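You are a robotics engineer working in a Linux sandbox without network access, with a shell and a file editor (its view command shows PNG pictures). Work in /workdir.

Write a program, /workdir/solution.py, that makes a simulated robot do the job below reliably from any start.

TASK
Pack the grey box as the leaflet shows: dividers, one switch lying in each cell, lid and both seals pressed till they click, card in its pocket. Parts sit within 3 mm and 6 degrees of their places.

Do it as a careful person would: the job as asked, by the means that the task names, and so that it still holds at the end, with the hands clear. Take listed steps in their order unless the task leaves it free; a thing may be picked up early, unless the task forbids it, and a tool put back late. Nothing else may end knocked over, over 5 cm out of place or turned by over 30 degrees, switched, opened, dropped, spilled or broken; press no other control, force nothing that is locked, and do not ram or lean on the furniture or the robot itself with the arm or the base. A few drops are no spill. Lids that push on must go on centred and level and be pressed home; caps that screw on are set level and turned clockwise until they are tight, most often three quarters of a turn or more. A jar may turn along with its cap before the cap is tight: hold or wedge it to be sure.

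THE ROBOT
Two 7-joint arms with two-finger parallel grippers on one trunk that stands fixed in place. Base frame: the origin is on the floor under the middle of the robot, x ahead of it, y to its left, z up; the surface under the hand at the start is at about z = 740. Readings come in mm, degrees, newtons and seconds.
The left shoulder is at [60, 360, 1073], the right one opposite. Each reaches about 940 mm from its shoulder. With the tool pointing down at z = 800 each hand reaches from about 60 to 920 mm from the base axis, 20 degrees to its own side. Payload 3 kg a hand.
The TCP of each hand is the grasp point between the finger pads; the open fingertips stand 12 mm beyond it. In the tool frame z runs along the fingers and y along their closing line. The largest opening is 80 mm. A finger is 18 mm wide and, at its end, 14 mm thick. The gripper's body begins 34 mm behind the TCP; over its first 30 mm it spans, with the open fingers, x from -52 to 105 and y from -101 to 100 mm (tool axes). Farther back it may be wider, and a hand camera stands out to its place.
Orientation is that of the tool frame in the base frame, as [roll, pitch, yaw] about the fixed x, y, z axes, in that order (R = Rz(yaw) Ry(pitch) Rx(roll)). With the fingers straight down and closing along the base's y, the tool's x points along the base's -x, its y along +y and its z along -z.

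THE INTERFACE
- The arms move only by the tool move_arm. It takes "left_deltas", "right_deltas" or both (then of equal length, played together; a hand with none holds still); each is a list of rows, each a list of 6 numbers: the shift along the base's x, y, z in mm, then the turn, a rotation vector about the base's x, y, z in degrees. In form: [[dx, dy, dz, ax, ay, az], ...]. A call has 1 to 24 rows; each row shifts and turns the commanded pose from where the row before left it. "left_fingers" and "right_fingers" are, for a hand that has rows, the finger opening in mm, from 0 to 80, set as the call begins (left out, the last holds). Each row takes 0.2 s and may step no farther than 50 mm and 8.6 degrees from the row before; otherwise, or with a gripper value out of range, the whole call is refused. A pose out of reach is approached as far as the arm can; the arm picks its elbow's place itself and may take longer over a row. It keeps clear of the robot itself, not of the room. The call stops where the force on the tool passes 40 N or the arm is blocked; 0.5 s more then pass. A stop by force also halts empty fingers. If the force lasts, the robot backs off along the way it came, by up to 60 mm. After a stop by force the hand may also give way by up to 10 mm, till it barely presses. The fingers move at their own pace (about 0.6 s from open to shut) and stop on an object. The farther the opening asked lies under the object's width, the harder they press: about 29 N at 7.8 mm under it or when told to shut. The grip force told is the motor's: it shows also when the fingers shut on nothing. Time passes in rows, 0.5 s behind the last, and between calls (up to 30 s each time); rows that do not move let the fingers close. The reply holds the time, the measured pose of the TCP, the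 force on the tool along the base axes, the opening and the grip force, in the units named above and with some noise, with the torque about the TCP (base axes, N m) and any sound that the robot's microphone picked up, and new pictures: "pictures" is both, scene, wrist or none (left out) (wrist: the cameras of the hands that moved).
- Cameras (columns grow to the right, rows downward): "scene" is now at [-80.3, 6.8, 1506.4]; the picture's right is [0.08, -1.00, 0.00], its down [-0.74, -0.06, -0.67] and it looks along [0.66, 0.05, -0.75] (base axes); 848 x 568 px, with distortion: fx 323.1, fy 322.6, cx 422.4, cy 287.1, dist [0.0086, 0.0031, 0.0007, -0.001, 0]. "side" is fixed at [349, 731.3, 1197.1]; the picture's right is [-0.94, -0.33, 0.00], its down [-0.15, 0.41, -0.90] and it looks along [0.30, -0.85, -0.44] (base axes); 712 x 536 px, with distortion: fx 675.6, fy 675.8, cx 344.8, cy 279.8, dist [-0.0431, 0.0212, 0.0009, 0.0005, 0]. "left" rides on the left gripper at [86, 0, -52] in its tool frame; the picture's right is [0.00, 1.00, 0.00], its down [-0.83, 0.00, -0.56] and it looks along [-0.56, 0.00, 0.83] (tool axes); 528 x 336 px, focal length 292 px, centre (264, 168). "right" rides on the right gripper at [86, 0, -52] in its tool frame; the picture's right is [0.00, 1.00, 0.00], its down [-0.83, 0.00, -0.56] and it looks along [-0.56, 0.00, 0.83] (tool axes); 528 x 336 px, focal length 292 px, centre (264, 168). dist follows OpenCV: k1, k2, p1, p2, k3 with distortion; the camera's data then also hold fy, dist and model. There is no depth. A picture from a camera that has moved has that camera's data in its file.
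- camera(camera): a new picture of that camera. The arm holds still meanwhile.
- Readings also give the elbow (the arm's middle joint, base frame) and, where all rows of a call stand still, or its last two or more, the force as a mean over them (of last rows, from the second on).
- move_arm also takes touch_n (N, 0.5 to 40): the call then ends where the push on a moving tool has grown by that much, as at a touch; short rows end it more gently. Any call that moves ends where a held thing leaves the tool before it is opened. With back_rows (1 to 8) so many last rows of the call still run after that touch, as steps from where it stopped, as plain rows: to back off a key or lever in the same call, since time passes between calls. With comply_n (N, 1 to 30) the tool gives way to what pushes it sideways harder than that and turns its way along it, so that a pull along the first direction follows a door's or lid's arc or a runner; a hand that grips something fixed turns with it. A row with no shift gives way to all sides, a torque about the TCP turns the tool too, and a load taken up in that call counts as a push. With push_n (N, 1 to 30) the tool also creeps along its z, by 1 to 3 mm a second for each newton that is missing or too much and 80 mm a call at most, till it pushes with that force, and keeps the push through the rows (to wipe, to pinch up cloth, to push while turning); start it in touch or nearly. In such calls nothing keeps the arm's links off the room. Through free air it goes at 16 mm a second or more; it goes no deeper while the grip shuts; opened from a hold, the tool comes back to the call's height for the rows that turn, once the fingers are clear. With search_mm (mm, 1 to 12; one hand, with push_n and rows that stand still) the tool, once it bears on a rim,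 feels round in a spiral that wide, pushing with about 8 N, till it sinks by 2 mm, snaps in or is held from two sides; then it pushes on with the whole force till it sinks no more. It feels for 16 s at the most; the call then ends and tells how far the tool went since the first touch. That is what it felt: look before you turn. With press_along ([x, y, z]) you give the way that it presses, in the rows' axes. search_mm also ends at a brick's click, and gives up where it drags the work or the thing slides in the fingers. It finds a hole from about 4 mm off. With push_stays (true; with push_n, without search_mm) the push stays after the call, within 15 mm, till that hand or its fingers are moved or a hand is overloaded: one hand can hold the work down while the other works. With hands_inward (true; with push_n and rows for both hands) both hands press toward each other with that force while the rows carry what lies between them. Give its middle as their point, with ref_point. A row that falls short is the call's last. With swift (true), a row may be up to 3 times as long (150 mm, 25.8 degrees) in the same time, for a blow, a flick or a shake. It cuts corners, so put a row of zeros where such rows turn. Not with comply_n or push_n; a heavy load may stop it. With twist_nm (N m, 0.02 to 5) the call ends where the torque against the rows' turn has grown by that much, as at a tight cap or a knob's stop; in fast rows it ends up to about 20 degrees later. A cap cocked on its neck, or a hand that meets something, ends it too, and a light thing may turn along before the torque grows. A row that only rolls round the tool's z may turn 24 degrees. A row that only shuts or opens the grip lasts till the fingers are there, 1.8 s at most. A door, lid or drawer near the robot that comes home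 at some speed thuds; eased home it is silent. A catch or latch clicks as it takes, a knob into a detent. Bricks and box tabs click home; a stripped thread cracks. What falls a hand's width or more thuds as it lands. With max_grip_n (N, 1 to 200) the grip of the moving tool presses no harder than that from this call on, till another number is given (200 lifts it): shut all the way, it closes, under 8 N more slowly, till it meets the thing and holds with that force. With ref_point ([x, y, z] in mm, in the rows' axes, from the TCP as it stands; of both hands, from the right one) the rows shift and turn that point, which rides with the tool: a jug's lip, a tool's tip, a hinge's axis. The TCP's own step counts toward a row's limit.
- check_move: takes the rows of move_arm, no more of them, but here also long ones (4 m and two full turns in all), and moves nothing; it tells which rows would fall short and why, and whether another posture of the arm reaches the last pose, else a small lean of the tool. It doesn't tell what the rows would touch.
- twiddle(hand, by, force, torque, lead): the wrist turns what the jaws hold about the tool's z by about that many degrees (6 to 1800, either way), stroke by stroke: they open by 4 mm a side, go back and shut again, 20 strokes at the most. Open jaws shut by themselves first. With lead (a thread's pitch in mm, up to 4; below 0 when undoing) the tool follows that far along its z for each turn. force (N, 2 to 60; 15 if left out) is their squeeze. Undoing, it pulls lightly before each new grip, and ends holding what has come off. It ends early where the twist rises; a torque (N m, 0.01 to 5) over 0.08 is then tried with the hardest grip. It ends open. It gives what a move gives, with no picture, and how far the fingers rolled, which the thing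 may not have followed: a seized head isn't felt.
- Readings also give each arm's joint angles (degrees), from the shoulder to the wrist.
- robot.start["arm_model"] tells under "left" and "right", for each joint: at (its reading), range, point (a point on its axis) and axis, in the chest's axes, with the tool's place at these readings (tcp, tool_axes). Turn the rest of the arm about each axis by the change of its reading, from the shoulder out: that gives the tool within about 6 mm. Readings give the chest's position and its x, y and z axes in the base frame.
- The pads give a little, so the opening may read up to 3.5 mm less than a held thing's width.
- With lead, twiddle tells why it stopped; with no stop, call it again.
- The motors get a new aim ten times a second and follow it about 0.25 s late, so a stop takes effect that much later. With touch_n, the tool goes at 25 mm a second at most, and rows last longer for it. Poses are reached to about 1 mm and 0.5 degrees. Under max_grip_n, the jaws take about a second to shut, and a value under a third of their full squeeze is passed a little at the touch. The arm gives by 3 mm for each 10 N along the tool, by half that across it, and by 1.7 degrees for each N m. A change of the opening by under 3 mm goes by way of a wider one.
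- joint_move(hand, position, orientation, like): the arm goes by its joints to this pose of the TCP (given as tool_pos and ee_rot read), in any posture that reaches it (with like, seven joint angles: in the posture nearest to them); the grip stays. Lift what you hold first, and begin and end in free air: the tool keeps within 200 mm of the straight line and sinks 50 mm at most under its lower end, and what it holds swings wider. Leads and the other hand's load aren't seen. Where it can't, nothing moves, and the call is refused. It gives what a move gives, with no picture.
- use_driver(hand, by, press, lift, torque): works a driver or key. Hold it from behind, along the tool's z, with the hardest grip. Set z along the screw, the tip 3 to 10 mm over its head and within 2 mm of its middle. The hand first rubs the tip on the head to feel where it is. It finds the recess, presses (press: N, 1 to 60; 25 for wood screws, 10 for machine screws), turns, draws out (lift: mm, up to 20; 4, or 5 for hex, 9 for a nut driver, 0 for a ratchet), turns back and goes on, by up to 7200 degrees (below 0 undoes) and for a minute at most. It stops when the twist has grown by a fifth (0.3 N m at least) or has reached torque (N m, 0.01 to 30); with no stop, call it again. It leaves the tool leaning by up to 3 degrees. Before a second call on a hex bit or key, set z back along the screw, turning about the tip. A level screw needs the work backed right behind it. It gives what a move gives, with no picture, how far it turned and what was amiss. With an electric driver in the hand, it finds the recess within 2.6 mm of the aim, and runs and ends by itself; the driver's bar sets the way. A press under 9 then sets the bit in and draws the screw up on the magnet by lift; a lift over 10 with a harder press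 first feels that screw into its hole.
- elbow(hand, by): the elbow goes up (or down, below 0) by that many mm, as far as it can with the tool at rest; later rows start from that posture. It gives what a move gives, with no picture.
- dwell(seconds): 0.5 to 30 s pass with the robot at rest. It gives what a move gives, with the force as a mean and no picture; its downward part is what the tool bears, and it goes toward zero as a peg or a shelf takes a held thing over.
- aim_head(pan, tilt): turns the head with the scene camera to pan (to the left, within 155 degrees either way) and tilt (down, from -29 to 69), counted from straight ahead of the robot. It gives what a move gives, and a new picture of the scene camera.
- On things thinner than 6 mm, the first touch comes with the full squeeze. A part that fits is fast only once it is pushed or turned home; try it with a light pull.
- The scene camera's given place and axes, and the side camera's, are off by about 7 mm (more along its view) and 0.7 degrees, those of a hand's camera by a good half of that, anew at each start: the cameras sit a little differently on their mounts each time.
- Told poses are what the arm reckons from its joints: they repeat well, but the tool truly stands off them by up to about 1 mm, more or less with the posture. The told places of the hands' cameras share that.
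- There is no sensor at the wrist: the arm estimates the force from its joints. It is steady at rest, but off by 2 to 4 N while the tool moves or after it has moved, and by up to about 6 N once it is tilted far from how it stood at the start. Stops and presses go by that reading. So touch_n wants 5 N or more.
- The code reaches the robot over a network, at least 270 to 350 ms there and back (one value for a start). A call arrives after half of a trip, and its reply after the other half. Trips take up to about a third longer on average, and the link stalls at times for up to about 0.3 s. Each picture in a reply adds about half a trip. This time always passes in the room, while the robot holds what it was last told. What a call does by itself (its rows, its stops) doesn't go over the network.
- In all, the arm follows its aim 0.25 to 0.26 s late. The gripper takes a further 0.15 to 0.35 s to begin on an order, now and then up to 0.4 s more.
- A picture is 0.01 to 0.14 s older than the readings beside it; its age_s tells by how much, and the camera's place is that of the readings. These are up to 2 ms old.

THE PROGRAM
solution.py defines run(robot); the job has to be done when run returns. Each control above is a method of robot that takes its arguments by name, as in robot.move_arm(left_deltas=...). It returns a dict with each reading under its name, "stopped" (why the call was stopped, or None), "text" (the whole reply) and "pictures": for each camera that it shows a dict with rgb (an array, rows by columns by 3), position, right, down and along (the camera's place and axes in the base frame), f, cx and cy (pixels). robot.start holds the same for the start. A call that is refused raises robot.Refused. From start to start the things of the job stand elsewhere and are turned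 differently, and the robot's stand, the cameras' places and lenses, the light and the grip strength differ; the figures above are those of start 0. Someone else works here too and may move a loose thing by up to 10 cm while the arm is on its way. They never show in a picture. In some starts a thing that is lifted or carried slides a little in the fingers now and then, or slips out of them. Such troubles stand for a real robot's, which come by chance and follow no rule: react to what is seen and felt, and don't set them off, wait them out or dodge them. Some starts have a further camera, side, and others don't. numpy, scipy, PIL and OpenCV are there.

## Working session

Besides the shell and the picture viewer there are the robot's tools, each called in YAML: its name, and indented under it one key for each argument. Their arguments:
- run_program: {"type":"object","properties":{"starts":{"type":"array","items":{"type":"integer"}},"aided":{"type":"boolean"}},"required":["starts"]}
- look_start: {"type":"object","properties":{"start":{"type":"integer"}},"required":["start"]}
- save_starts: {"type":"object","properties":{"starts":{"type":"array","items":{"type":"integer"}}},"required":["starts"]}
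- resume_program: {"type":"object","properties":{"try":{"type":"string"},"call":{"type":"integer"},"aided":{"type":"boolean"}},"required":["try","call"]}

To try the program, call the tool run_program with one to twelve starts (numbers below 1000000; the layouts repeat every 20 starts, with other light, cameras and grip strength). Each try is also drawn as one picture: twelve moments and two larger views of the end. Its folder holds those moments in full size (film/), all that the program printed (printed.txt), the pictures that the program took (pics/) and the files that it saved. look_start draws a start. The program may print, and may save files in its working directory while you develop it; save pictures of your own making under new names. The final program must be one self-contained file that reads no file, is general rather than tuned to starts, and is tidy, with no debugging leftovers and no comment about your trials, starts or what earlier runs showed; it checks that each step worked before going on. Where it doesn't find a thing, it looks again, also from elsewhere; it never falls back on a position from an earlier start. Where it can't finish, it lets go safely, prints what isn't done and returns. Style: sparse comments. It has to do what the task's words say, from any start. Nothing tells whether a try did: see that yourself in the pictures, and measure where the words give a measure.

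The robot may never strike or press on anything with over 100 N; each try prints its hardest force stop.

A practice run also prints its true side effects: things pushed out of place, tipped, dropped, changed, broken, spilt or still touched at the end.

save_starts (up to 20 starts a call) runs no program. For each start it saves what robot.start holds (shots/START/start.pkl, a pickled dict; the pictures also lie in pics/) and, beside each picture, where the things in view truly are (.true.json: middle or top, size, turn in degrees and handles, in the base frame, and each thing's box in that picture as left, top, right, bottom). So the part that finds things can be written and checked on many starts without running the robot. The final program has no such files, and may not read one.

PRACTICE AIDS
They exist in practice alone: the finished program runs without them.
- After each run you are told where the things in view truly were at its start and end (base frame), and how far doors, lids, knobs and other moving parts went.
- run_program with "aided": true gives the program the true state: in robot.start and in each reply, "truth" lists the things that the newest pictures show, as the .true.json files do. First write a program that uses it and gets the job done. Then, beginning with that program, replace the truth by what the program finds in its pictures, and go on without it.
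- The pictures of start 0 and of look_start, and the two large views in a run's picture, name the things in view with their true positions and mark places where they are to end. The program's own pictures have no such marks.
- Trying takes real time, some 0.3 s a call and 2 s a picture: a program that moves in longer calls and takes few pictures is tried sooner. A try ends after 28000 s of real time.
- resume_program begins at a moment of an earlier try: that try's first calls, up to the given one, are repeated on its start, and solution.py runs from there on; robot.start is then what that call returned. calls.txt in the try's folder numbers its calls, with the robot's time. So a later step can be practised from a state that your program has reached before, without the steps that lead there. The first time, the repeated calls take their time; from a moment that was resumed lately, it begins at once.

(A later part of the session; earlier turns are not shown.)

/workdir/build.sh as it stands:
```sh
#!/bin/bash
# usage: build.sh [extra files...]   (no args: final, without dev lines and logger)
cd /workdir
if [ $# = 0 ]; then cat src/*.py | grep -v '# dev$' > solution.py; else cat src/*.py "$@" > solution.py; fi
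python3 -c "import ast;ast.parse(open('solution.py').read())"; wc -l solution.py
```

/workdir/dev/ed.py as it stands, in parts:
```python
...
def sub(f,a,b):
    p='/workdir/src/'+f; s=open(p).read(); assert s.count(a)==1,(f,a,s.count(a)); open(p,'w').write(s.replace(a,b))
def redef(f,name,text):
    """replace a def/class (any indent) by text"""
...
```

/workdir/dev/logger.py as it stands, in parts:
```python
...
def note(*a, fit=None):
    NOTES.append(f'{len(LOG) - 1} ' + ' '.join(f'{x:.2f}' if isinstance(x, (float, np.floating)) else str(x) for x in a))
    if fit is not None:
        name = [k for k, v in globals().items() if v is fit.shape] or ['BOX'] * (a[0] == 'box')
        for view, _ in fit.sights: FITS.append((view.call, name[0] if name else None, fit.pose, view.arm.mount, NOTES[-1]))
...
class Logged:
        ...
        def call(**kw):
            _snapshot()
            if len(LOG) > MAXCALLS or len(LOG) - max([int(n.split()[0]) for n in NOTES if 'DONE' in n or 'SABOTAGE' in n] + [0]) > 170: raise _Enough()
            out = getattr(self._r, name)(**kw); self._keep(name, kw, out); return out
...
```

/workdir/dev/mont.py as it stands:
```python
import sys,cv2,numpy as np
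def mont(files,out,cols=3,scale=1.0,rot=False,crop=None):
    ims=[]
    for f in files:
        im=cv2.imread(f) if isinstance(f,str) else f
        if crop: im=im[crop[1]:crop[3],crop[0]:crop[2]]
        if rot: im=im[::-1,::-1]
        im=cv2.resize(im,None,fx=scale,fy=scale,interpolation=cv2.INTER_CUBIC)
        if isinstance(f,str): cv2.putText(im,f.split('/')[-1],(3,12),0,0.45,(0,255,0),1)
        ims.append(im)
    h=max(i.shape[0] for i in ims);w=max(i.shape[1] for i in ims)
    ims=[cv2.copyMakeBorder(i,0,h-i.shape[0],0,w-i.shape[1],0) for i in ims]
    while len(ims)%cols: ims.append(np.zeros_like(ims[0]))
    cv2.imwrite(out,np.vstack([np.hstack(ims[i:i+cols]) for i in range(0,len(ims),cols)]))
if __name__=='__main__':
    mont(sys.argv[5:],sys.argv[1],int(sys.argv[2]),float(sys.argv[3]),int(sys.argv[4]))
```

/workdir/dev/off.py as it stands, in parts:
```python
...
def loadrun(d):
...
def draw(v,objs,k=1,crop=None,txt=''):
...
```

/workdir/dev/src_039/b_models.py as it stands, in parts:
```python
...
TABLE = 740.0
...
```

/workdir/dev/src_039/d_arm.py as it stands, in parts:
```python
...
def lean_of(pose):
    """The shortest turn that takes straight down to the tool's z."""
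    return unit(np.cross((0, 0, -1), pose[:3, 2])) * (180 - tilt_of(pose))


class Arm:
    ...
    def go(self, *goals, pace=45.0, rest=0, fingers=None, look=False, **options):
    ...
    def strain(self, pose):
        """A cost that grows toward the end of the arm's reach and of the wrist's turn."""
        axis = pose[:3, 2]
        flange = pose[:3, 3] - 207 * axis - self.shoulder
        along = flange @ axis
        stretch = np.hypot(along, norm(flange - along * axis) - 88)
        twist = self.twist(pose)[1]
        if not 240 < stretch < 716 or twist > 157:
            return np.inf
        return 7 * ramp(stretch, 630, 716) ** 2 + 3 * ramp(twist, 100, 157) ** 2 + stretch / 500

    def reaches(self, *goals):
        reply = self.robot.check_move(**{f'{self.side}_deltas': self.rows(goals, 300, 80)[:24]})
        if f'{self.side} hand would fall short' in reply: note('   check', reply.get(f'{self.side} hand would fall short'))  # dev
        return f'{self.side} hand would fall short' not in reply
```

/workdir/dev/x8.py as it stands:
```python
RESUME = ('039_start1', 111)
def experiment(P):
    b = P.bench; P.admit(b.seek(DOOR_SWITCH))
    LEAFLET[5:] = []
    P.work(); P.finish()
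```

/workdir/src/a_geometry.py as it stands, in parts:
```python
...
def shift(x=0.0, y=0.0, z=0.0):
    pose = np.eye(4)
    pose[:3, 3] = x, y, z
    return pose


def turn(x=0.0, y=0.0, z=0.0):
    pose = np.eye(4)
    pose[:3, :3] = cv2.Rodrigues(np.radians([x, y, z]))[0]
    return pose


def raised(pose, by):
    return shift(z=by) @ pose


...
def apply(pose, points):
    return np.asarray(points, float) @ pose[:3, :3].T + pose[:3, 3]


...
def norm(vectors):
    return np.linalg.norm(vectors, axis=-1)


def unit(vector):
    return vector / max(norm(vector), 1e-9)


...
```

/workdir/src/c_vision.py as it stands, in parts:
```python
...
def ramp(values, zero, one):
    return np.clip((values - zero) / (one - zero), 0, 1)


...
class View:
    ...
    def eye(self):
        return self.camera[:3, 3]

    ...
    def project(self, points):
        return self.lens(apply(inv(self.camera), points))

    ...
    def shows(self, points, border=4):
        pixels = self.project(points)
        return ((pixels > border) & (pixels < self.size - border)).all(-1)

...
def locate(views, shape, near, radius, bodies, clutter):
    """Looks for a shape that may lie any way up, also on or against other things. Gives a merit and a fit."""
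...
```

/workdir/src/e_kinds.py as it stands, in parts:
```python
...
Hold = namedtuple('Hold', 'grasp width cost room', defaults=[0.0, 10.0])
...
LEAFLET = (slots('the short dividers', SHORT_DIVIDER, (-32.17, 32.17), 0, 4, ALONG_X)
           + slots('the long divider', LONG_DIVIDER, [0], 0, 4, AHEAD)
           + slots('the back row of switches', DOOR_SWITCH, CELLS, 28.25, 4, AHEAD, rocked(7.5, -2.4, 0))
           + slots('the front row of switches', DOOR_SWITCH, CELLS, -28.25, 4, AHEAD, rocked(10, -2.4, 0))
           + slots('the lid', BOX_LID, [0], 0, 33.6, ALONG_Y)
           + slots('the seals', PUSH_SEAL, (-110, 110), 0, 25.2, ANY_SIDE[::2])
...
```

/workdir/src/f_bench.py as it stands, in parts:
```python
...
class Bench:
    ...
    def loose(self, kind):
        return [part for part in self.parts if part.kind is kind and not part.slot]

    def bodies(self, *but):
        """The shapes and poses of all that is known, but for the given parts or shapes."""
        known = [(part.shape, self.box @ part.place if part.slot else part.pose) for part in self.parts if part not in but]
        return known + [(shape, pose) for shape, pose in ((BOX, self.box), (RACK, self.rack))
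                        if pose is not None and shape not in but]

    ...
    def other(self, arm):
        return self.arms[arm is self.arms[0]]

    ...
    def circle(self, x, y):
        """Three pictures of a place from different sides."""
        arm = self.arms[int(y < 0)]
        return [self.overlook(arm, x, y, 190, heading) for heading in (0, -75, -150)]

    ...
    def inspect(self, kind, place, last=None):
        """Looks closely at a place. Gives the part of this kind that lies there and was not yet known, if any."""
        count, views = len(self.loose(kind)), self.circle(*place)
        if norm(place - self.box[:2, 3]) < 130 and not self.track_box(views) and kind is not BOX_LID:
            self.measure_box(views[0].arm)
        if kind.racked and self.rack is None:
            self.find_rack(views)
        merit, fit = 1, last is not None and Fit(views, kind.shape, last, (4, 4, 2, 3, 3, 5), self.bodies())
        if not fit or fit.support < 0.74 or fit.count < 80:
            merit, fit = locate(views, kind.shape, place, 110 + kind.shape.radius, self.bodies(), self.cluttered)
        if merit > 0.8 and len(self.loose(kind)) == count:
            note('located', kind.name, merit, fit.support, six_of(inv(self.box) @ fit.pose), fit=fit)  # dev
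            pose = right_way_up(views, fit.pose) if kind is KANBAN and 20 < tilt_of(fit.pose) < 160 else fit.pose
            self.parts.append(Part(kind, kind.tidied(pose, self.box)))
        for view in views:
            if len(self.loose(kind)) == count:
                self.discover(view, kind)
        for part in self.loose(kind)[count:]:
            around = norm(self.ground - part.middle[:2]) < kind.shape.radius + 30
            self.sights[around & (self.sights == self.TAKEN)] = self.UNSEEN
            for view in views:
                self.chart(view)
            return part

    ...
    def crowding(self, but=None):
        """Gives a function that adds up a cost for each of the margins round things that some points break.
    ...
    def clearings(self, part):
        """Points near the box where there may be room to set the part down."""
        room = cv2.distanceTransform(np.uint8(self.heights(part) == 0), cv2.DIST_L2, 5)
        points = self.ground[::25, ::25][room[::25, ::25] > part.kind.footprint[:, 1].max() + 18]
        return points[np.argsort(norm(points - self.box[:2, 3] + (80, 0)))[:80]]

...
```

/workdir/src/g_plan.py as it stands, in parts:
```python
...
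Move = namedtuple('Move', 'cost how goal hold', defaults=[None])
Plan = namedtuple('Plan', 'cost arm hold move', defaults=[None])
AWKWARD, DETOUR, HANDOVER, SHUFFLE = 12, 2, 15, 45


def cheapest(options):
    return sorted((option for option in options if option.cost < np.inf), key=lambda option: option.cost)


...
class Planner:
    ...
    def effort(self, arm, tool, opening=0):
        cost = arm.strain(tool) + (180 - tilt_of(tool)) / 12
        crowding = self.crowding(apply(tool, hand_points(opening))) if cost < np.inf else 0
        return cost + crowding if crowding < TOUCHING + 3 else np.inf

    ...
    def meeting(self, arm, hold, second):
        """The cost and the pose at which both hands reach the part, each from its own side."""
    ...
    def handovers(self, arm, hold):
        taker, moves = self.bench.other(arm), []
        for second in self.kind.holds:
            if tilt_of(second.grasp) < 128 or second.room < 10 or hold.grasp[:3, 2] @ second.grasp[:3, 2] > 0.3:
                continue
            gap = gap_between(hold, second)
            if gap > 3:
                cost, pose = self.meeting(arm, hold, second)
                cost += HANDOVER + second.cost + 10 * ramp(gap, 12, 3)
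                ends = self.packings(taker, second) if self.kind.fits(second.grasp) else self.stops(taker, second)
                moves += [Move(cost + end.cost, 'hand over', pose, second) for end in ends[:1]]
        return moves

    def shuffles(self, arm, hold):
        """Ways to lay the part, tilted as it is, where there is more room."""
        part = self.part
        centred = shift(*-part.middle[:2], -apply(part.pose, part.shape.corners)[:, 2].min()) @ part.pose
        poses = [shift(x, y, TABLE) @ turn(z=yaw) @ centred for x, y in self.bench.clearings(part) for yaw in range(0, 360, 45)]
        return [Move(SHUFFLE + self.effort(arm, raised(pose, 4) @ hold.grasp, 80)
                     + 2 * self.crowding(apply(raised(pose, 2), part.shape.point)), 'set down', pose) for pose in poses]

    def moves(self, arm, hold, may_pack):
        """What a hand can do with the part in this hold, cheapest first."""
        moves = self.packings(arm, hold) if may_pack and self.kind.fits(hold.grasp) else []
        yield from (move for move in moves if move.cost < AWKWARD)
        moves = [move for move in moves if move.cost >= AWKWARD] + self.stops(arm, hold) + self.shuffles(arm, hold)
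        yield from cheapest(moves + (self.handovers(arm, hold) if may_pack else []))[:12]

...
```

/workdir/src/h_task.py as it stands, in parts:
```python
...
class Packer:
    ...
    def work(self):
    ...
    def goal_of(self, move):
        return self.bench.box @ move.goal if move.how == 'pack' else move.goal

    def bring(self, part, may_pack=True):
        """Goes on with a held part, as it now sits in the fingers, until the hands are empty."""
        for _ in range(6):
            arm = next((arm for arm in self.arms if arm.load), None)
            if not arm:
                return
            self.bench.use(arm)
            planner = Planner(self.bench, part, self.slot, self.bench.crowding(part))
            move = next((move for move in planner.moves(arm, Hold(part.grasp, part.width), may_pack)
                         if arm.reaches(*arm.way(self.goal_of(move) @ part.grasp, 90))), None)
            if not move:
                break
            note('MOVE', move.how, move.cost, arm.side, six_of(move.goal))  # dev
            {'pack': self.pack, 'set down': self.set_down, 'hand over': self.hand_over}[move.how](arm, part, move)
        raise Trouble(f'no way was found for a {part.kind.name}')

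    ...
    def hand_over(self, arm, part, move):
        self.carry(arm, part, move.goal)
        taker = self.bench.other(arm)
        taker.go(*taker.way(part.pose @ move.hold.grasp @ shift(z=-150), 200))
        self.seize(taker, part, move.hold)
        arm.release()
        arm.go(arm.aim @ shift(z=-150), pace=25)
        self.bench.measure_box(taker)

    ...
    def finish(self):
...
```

```bash
cd /workdir/dev && cat > e1.py <<'EOF'
from ed import *
sub('f_bench.py','''        if merit > 0.8 and len(self.loose(kind)) == count:''','''        if merit > 0.65 and fit.support < 0.74:
            place = apply(fit.pose, kind.shape.middle)[:2]
            views = self.circle(*place)
            merit, fit = locate(views, kind.shape, place, 30 + kind.shape.radius, self.bodies(), self.cluttered)
        if merit > 0.8 and fit.support > 0.66 and len(self.loose(kind)) == count:''')
EOF
python3 e1.py; python3 - <<'EOF'
from off import *
LOG,FITS,arms,V,idx=loadrun('039_start3')
ims=[]
for i in idx:
    T=[t for t in LOG[i][2].get('truth',[]) if 'card' in t['name']]
    if not T: continue
    v=V[i]; c=np.array(T[0]['centre'])
    if v.shows(c,30) and norm(v.eye-c)<330 and (i<30 or i>idx[-6]):
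        u=np.int32(np.clip(v.project(c),(60,50),(468,286))); ims.append(draw(v,[],2,(u[0]-60,u[1]-50,u[0]+60,u[1]+50),'%d'%(v.eye[0]-c[0])))
print(len(ims)); mont(ims[:12],'/workdir/pics/a.png',6)
EOF
```

```text
8
```

View /workdir/pics/a.png

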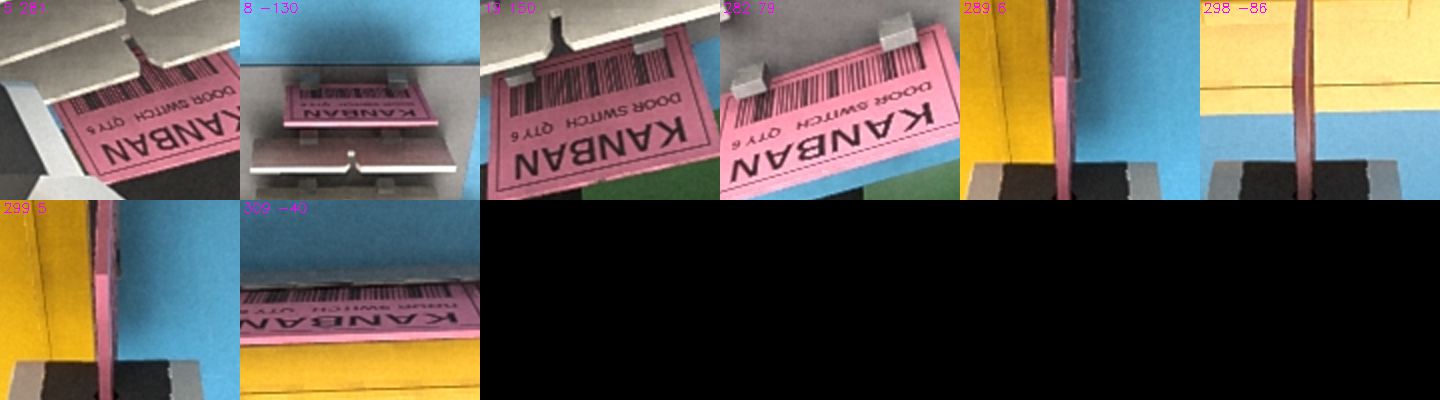

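```bash
cd /workdir && grep -n "merit" src/f_bench.py
```

```text
98:        return [fit for merit, fit in sorted(found, key=lambda entry: -entry[0]) if merit > 1.08]
183:        merit, fit = 1, last is not None and Fit(views, kind.shape, last, (4, 4, 2, 3, 3, 5), self.bodies())
185:            merit, fit = locate(views, kind.shape, place, 110 + kind.shape.radius, self.bodies(), self.cluttered)
186:        if merit > 0.65 and fit.support < 0.74:
189:            merit, fit = locate(views, kind.shape, place, 30 + kind.shape.radius, self.bodies(), self.cluttered)
190:        if merit > 0.8 and fit.support > 0.66 and len(self.loose(kind)) == count:
191:            note('located', kind.name, merit, fit.support, six_of(inv(self.box) @ fit.pose), fit=fit)  # dev
```

```bash
cd /workdir && ./build.sh dev/logger.py dev/x8.py dev/restore.py; cat dev/s.sh dev/n.sh
```

```text
1755 solution.py
#!/bin/bash
# s.sh RUN [FROM TO] : short story of a run
cd /workdir; awk -v a=${2:-0} -v b=${3:-9999} '$1>=a && $1<=b' runs/$1/notes.txt | grep 'PLAN\|TROUBLE\|located\|SABOT\|SWUNG\|MOVE [sh]\|ADMIT' | sed 's/  */ /g; s/\(\.[0-9]\)[0-9]/\1/g; s/\[ /[/g' | cut -c1-110 | head -${4:-45}
#!/bin/bash
awk -v a=$2 -v b=$3 '$1>=a && $1<=b' /workdir/runs/$1/notes.txt | grep -v 'hand): touch\| box [01]\.' | sed 's/  */ /g; s/; the commanded.*//' | cut -c1-140
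```

resume_program:
  try: "039_start1"
  call: 111
  aided: true

```text
start 1: the program ran to its end; ended at 345 s after 27 calls; force stops 0; side effects: pk switch is still touched; picture: runs/044_start1/film.png
truly, at the start (base frame, mm): grey returnable box middle [640.0, -78.0, 760.0], turned -87.0 degrees; short divider middle [469.0, -148.0, 759.0], turned -90.0 degrees; short divider middle [435.0, -148.0, 759.0], turned -90.0 degrees; long divider middle [503.0, -148.0, 759.0], turned -90.0 degrees; finished switch middle [572.0, 214.0, 751.0], turned -14.0 degrees; finished switch middle [569.0, 117.0, 751.0], turned -1.0 degrees; finished switch middle [784.0, 256.0, 751.0], turned -28.0 degrees; finished switch middle [653.0, 142.0, 751.0], turned -9.0 degrees; finished switch middle [679.0, 241.0, 751.0], turned 110.0 degrees; finished switch middle [739.0, 159.0, 751.0], turned -117.0 degrees; pink kanban card middle [400.0, -148.0, 768.0], turned -90.0 degrees; yellow box lid middle [444.0, 130.0, 753.0], turned -84.0 degrees; red push seal middle [619.0, -270.0, 752.0], turned -5.0 degrees; red push seal middle [529.0, -92.0, 752.0], turned -40.0 degrees; white glide track middle [638.0, 323.0, 759.0], turned -90.0 degrees; grey pipe rail middle [636.0, 400.0, 760.0], turned 0.0 degrees
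truly, at the end (base frame, mm): grey returnable box middle [652.0, -92.0, 760.0], turned -84.0 degrees; short divider middle [654.0, -60.0, 760.0], turned -174.0 degrees; short divider middle [661.0, -123.0, 760.0], turned -174.0 degrees; long divider middle [658.0, -91.0, 760.0], turned -84.0 degrees; finished switch middle [679.0, -24.0, 755.0], turned -84.0 degrees; finished switch middle [501.0, 1.0, 901.0], turned 26.0 degrees; finished switch middle [784.0, 256.0, 751.0], turned -28.0 degrees; finished switch middle [653.0, 142.0, 751.0], turned -9.0 degrees; finished switch middle [679.0, 241.0, 751.0], turned 110.0 degrees; finished switch middle [739.0, 159.0, 751.0], turned -117.0 degrees; pink kanban card middle [400.0, -148.0, 768.0], turned -90.0 degrees; yellow box lid middle [444.0, 130.0, 753.0], turned -84.0 degrees; red push seal middle [619.0, -270.0, 752.0], turned -5.0 degrees; red push seal middle [529.0, -92.0, 752.0], turned -40.0 degrees; first cover tip middle [640.0, -528.0, 758.0], slid to 0.0 (shut 0.0, open 4.0); second cover tip middle [640.0, -464.0, 758.0], slid to 0.0 (shut 0.0, open 4.0)
truly, parts that move: first cover tip slides from 0 (shut) to 4 (open) mm: 0 at the start, 0 to 0 on the way, 0 at the end; second cover tip slides from 0 (shut) to 4 (open) mm: 0 at the start, 0 to 0 on the way, 0 at the end
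    ~~~~^^^^^^^^^^^^^^^
  File "solution.py", line 1755, in _run
    def _run(robot): experiment(restore(Packer(robot), *RESUME))
                     ~~~~~~~~~~^^^^^^^^^^^^^^^^^^^^^^^^^^^^^^^^^
  File "solution.py", line 1738, in experiment
    P.work(); P.finish()
    ~~~~~~^^
  File "solution.py", line 1408, in work
    raise trouble
  File "solution.py", line 1413, in work
    self.recover()
    ~~~~~~~~~~~~^^
  File "solution.py", line 1477, in recover
    self.bring(self.part, may_pack=False)
    ~~~~~~~~~~^^^^^^^^^^^^^^^^^^^^^^^^^^^
  File "solution.py", line 1474, in bring
    raise Trouble(f'no way was found for a {part.kind.name}')
<run_path>.Trouble: no way was found for a switch

26 the right arm fell short; 27 no way was found for a switch; 27 no way was found for a switch; 27 no way was found for a switch; 27 no way was found for a switch; 27 no way was found for a switch; 27 no way was found for a switch; 27 no way was found for a switch; 27 no way was found for a switch; 27 no way was found for a switch; 27 no way was found for a switch; 27 no way was found for a switch; 27 no way was found for a switch; 27 no way was found for a switch; 27 no way was found for a swi
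cpu 18 s, calls 28
```

```bash
cd /workdir && dev/n.sh 044_start1 0 27 | head -50; cd dev; python3 - <<'EOF'
from off import *
LOG,FITS,arms,V,idx=loadrun('044_start1')
for i in (22,23,24,25,26,27):
    n,k,o=LOG[i]; print(i,n,{a:(np.round(np.sum(b,0)),len(b)) if 'deltas' in a else b for a,b in k.items()}); 
    print('   ',o.get('right_tool_pos'),o.get('right_ee_rot'),o.get('right_joint angles'),'|',o.get('left_tool_pos'),o.get('left_ee_rot'),o.get('left_joint angles'))
print(LOG[0][2]['arm_model']['right'])
EOF
```

```text
0 !! stopped in row 10 (right hand): the held thing left the tool
3 box 3.00 0.25 3220 [ 7.95 -1.43 0.05 -0.01 -0.01 0.85]
4 box 3.00 0.23 1202 [ 6.11 -0.19 0.45 -0.01 0. 0.07]
6 box 3.00 0.89 1231 [0.61 0.25 0.1 0.02 0.04 0.04]
6 locate [(0.94, 0.81, 307), (0.94, 0.81, 307), (0.63, 0.54, 332), (0.59, 0.45, 282)]
6 located switch 0.94 0.81 [ -51.28 -29.59 25.8 -146.22 104.82 1.06]
6 PLAN switch drag 6.35 right [622.8 -44.49 0.69] [622.84 -25.77 0.56] hold 0 120.00 0.00
10 feel True [ 0.47 -0.61 5.62 0.11 0.09 0.4 ] [-0.1 -0.7 -0.5]
15 box 3.00 0.90 2571 [ 0.21 0.12 -0.05 0.01 0. 0.01]
15 located switch 1 0.85 [ -69.76 -27.07 25.94 129.39 -125.09 -1.34]
15 PLAN switch hand over 46.05 left [623.69 -25.73 1.02] [509.59 5.59 23.51] hold 7.40 180.00 1.00
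18 track switch 0.90 156 [-1.55 -0.5 0.1 0.06 0.04 0.36]
22 grip 7.10 [ 0.4 -0.6 1.5]
24 MOVE hand over 40.53 left [509.59 5.59 900.02 23.48 -87.63 23.53]
25 held switch 0.94 23 [ 0.11 0.01 -0.06 -0.02 -0.39 -0.01] 7.10
26 !! {'right hand out of reach, approached as far as the arm can': 'row 9 (row 9: joint 4, 5 at its end (1 is at the shoulder); short by 9.
26 TROUBLE the right arm fell short
27 TROUBLE no way was found for a switch
27 TROUBLE no way was found for a switch
27 TROUBLE no way was found for a switch
27 TROUBLE no way was found for a switch
27 TROUBLE no way was found for a switch
27 TROUBLE no way was found for a switch
27 TROUBLE no way was found for a switch
27 TROUBLE no way was found for a switch
27 TROUBLE no way was found for a switch
27 TROUBLE no way was found for a switch
27 TROUBLE no way was found for a switch
27 TROUBLE no way was found for a switch
27 TROUBLE no way was found for a switch
27 TROUBLE no way was found for a switch
27 TROUBLE no way was found for a switch
27 TROUBLE no way was found for a switch
27 TROUBLE no way was found for a switch
27 TROUBLE no way was found for a switch
27 TROUBLE no way was found for a switch
27 TROUBLE no way was found for a switch
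27 TROUBLE no way was found for a switch
27 TROUBLE no way was found for a switch
27 TROUBLE no way was found for a switch
27 TROUBLE no way was found for a switch
27 TROUBLE no way was found for a switch
27 TROUBLE no way was found for a switch
27 TROUBLE no way was found for a switch
22 move_arm {'left_deltas': (array([0, 0, 0, 0, 0, 0]), 1), 'max_grip_n': 200, 'left_fingers': 0.0}
    [501.4, -557.4, 1010.0] [-180.0, 0.3, -179.5] [-36.3, -6.8, 12.1, 136.0, 2.0, 50.4, -26.1] | [610.9, -33.4, 767.6] [179.5, 0.8, -172.5] [32.0, 47.3, 4.0, 95.0, -6.2, 37.7, 47.2]
23 move_arm {'left_deltas': (array([ 0.,  0., 40.,  0.,  0.,  0.]), 6)}
    [501.5, -557.4, 1009.9] [-180.0, 0.2, -179.5] [-36.3, -6.8, 12.1, 136.0, 2.0, 50.4, -26.1] | [610.6, -32.7, 807.6] [179.5, 0.7, -172.5] [31.8, 42.5, 4.3, 96.7, -5.8, 40.8, 46.9]
24 check_move {'left_deltas': (array([-97.,  35., 107., -33.,  86.,  15.]), 3)}
    None None None | None None None
25 move_arm {'left_deltas': (array([-97.,  35., 107., -33.,  85.,  14.]), 14), 'pictures': 'wrist'}
    [501.6, -557.3, 1009.8] [-180.0, 0.2, -179.5] [-36.3, -6.7, 12.1, 135.9, 2.0, 50.4, -26.1] | [513.8, 1.2, 915.6] [-141.5, -89.7, 171.4] [0.3, 57.8, 26.2, 80.8, 43.2, 107.7, 45.6]
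26 move_arm {'right_deltas': (array([-143.,  470.,  -96.,   28.,  -88.,   19.]), 13)}
    [397.2, -215.0, 958.5] [164.5, 64.9, -167.4] [4.9, -29.6, 22.7, 173.7, 164.2, 34.0, -151.4] | [513.9, 1.5, 915.4] [-146.3, -89.7, 176.2] [0.3, 57.7, 26.2, 80.8, 43.2, 107.6, 45.5]
27 move_arm {'right_deltas': (array([ 103., -345.,   52.,  -22.,   63.,  -18.]), 10)}
    [500.2, -558.8, 1010.6] [179.7, 0.4, 179.8] [-26.2, -6.7, 1.8, 136.0, 0.8, 50.5, -24.7] | [514.3, 1.9, 915.2] [-145.9, -89.7, 175.7] [0.2, 57.8, 26.2, 80.7, 43.2, 107.7, 45.5]
{'at': [5.52, -14.31, 5.63, 142.9, 1.78, 51.42, 9.86], 'range': [[-164.0, 164.0], [-99.0, 99.0], [-164.0, 164.0], [6.0, 174.0], [-164.0, 164.0], [-33.0, 179.0], [-209.0, 119.0]], 'point': [[60.0, -360.0, 0.0], [60.0, -360.0, 0.0], [-17.7, -367.5, 306.2], [60.7, -351.8, 326.5], [406.5, -289.1, 151.1], [406.5, -289.1, 151.1], [493.0, -274.1, 43.9]], 'axis': [[0.0, 0.0, 1.0], [-0.0961, 0.9954, 0.0], [-0.246, -0.0238, 0.969], [-0.1902, 0.9814, -0.0242], [0.7694, 0.1337, -0.6246], [-0.1712, 0.9852, 0.0], [-0.0012, -0.0002, -1.0]], 'slides': [False, False, False, False, False, False, False], 'tcp': [492.9, -274.1, -56.1], 'tool_axes': [[-1.0, 0.0, 0.0012], [0.0, 1.0, -0.0002], [-0.0012, -0.0002, -1.0]]}
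```

```bash
cd /workdir/dev && cat > e1.py <<'EOF'
from ed import *
sub('d_arm.py','''        return 7 * ramp(stretch, 630, 716) ** 2 + 3 * ramp(twist, 100, 157) ** 2 + stretch / 500''','''        nearness = np.array([ramp(stretch, 630, 716), ramp(stretch, 350, 240), ramp(twist, 100, 157)])
        return nearness ** 2 @ (7, 4, 3) + stretch / 500''')
sub('d_arm.py','grows toward the end of the arm','grows toward the ends of the arm')
redef('g_plan.py','meeting','''
    def meetings(self, arm, hold, second):
        """Poses at which both hands reach the part, each from its own side."""
        def cost(pose):
            return sum(max(self.effort(hand, pose @ held.grasp @ shift(z=-back)) for back in (0, STAND_OFF))
                       for hand, held in ((arm, hold), (self.bench.other(arm), second)))

        mine, theirs = hold.grasp[:3, 2], second.grasp[:3, 2]
        way = np.eye(4)
        way[:3, :3] = Rotation.align_vectors([(0, 0, -1), (0, -arm.sign, 0)], [
            unit(mine + theirs - 0.1 * hold.grasp[:3, 0]), unit(mine - theirs)])[0].as_matrix()
        poses = [(shift(x, 0, TABLE + 160) @ turn(z=yaw) @ way @ shift(*-self.part.shape.middle), abs(yaw) / 40)
                 for x in (440, 510, 580) for yaw in range(-60, 61, 20)]
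        return cheapest(Move(cost(pose) + askew, 'hand over', pose, second) for pose, askew in poses)[:3]
''')
sub('g_plan.py','''                cost, pose = self.meeting(arm, hold, second)
                cost += HANDOVER + second.cost + 10 * ramp(gap, 12, 3)
''','''                cost = HANDOVER + second.cost + 10 * ramp(gap, 12, 3)
''')
sub('g_plan.py','''                moves += [Move(cost + end.cost, 'hand over', pose, second) for end in ends[:1]]''','''                moves += [move._replace(cost=move.cost + cost + end.cost)
                          for end in ends[:1] for move in self.meetings(arm, hold, second)]''')
sub('g_plan.py','''AWKWARD, DETOUR, HANDOVER, SHUFFLE = 12, 2, 15, 45
''','''AWKWARD, DETOUR, HANDOVER, SHUFFLE = 12, 2, 15, 45
STAND_OFF = 120
''')
redef('g_plan.py','shuffles','''
    def shuffles(self, arm, hold):
        """Ways to lay the part, tilted as it is, where there is more room."""
        part, lean = self.part, lean_of(self.part.pose @ hold.grasp)
        tilted = turn(*-lean * (norm(lean) > 45)) @ part.pose
        centred = shift(*-apply(tilted, part.shape.middle)[:2], -apply(tilted, part.shape.corners)[:, 2].min()) @ tilted
        poses = [shift(x, y, TABLE) @ turn(z=yaw) @ centred for x, y in self.bench.clearings(part) for yaw in range(0, 360, 45)]
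        return [Move(SHUFFLE + self.effort(arm, raised(pose, 4) @ hold.grasp, 80)
                     + 2 * self.crowding(apply(raised(pose, 2), part.shape.point)), 'set down', pose) for pose in poses]
''')
sub('h_task.py','''            move = next((move for move in planner.moves(arm, Hold(part.grasp, part.width), may_pack)
                         if arm.reaches(*arm.way(self.goal_of(move) @ part.grasp, 90))), None)
''','''            moves = planner.moves(arm, Hold(part.grasp, part.width), may_pack)
            move = next((move for move in moves if self.within_reach(arm, part, move)), None)
''')
sub('h_task.py','''    def bring(self, part''','''    def within_reach(self, arm, part, move):
        tool = self.goal_of(move) @ part.grasp
        if not move.hold:
            return arm.reaches(*arm.way(tool, 90))
        taker, second = self.bench.other(arm), move.goal @ move.hold.grasp
        return (arm.reaches(*arm.way(tool, 90), tool @ shift(z=-STAND_OFF))
                and taker.reaches(*taker.way(second @ shift(z=-STAND_OFF), 200), second))

    def bring(self, part''')
sub('h_task.py','move.hold.grasp @ shift(z=-150), 200))','move.hold.grasp @ shift(z=-STAND_OFF), 200))')
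sub('h_task.py','arm.go(arm.aim @ shift(z=-150), pace=25)','arm.go(arm.aim @ shift(z=-STAND_OFF), pace=25)')
EOF
python3 e1.py; cat > x9.py <<'EOF'
RESUME = ('044_start1', 23)
def experiment(P):
    LEAFLET[5:] = []
    try:
        P.bring(P.part); P.part = None
    except Trouble as t: note('TROUBLE', t)
    P.work(); P.finish()
EOF
cd ..; ./build.sh dev/logger.py dev/x9.py dev/restore.py; sed -n '130,140p' runs/044_start1/calls.txt | cut -c1-150
```

```text
1771 solution.py
130 326.8 s move_arm
131 328.9 s move_arm
132 330.3 s move_arm
133 331.7 s move_arm
134 333.8 s move_arm
135 334.3 s check_move
136 338.0 s move_arm
137 341.0 s move_arm
138 344.9 s move_arm
```

resume_program:
  try: "044_start1"
  call: 134
  aided: true

```text
start 1: the program ran to its end; ended at 395 s after 25 calls; force stops 0; side effects: none; picture: runs/045_start1/film.png
truly, at the start (base frame, mm): grey returnable box middle [640.0, -78.0, 760.0], turned -87.0 degrees; short divider middle [469.0, -148.0, 759.0], turned -90.0 degrees; short divider middle [435.0, -148.0, 759.0], turned -90.0 degrees; long divider middle [503.0, -148.0, 759.0], turned -90.0 degrees; finished switch middle [572.0, 214.0, 751.0], turned -14.0 degrees; finished switch middle [569.0, 117.0, 751.0], turned -1.0 degrees; finished switch middle [784.0, 256.0, 751.0], turned -28.0 degrees; finished switch middle [653.0, 142.0, 751.0], turned -9.0 degrees; finished switch middle [679.0, 241.0, 751.0], turned 110.0 degrees; finished switch middle [739.0, 159.0, 751.0], turned -117.0 degrees; pink kanban card middle [400.0, -148.0, 768.0], turned -90.0 degrees; yellow box lid middle [444.0, 130.0, 753.0], turned -84.0 degrees; red push seal middle [619.0, -270.0, 752.0], turned -5.0 degrees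; red push seal middle [529.0, -92.0, 752.0], turned -40.0 degrees; white glide track middle [638.0, 323.0, 759.0], turned -90.0 degrees; grey pipe rail middle [636.0, 400.0, 760.0], turned 0.0 degrees
truly, at the end (base frame, mm): grey returnable box middle [651.0, -92.0, 760.0], turned -84.0 degrees; short divider middle [654.0, -60.0, 760.0], turned -174.0 degrees; short divider middle [661.0, -123.0, 760.0], turned -174.0 degrees; long divider middle [657.0, -91.0, 760.0], turned -84.0 degrees; finished switch middle [679.0, -24.0, 755.0], turned -84.0 degrees; finished switch middle [685.0, -90.0, 755.0], turned -83.0 degrees; finished switch middle [784.0, 256.0, 751.0], turned -28.0 degrees; finished switch middle [653.0, 142.0, 751.0], turned -9.0 degrees; finished switch middle [679.0, 241.0, 751.0], turned 110.0 degrees; finished switch middle [739.0, 159.0, 751.0], turned -117.0 degrees; pink kanban card middle [400.0, -148.0, 768.0], turned -90.0 degrees; yellow box lid middle [444.0, 130.0, 753.0], turned -84.0 degrees; red push seal middle [619.0, -270.0, 752.0], turned -5.0 degrees; red push seal middle [529.0, -92.0, 752.0], turned -40.0 degrees; short blue post middle [482.0, 472.0, 775.0], turned -90.0 degrees; short blue post middle [482.0, 648.0, 775.0], turned -90.0 degrees

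cpu 1 s, calls 26
```

```bash
cd /workdir && dev/n.sh 045_start1 0 50 | head -60
```

```text
2 MOVE hand over 42.33 left [510.05 10.99 901.59 75.49 75.49 -65.06]
3 held switch 0.91 26 [ 0.51 0.07 -0.08 -0.02 -0.39 -0.18] 7.10
8 grip 7.10 [-3.2 -3. -0.8]
12 UNWIND left [23.5, -9.7, -47.2, 135.7, -9.4, 51.2, -17.7] [ 0.4 0.1 0.4 0.2 -0. -0.3]
13 box 3.00 0.88 1224 [-0.65 -0.47 -1.03 0.03 0.05 -0.02]
14 MOVE pack 2.03 right [ 0. 28.25 4. 0. 0. 0. ]
15 held switch 0.77 23 [ 0.88 0.08 0.18 0.01 0.15 -0.13] 7.10
19 feel True [ 0.18 -0.21 0.66 0.07 0.11 0.28] [-0.4 0.5 1.1]
19 gap 0.66
24 box 3.00 0.90 1230 [-0.41 -0.04 -0.09 0.03 0.05 -0.1 ]
24 DONE switch
24 track switch 0.79 96 [ 0.14 -0.08 0.04 -0.02 0.02 -0.03]
24 ADMIT switch [ 0.14 -0.08 0.04 -0.02 0.02 -0.03]
```

```bash
cd /workdir
./build.sh dev/logger.py; rm -rf dev/src_046; cp -r src dev/src_046
```

```text
1747 solution.py
```

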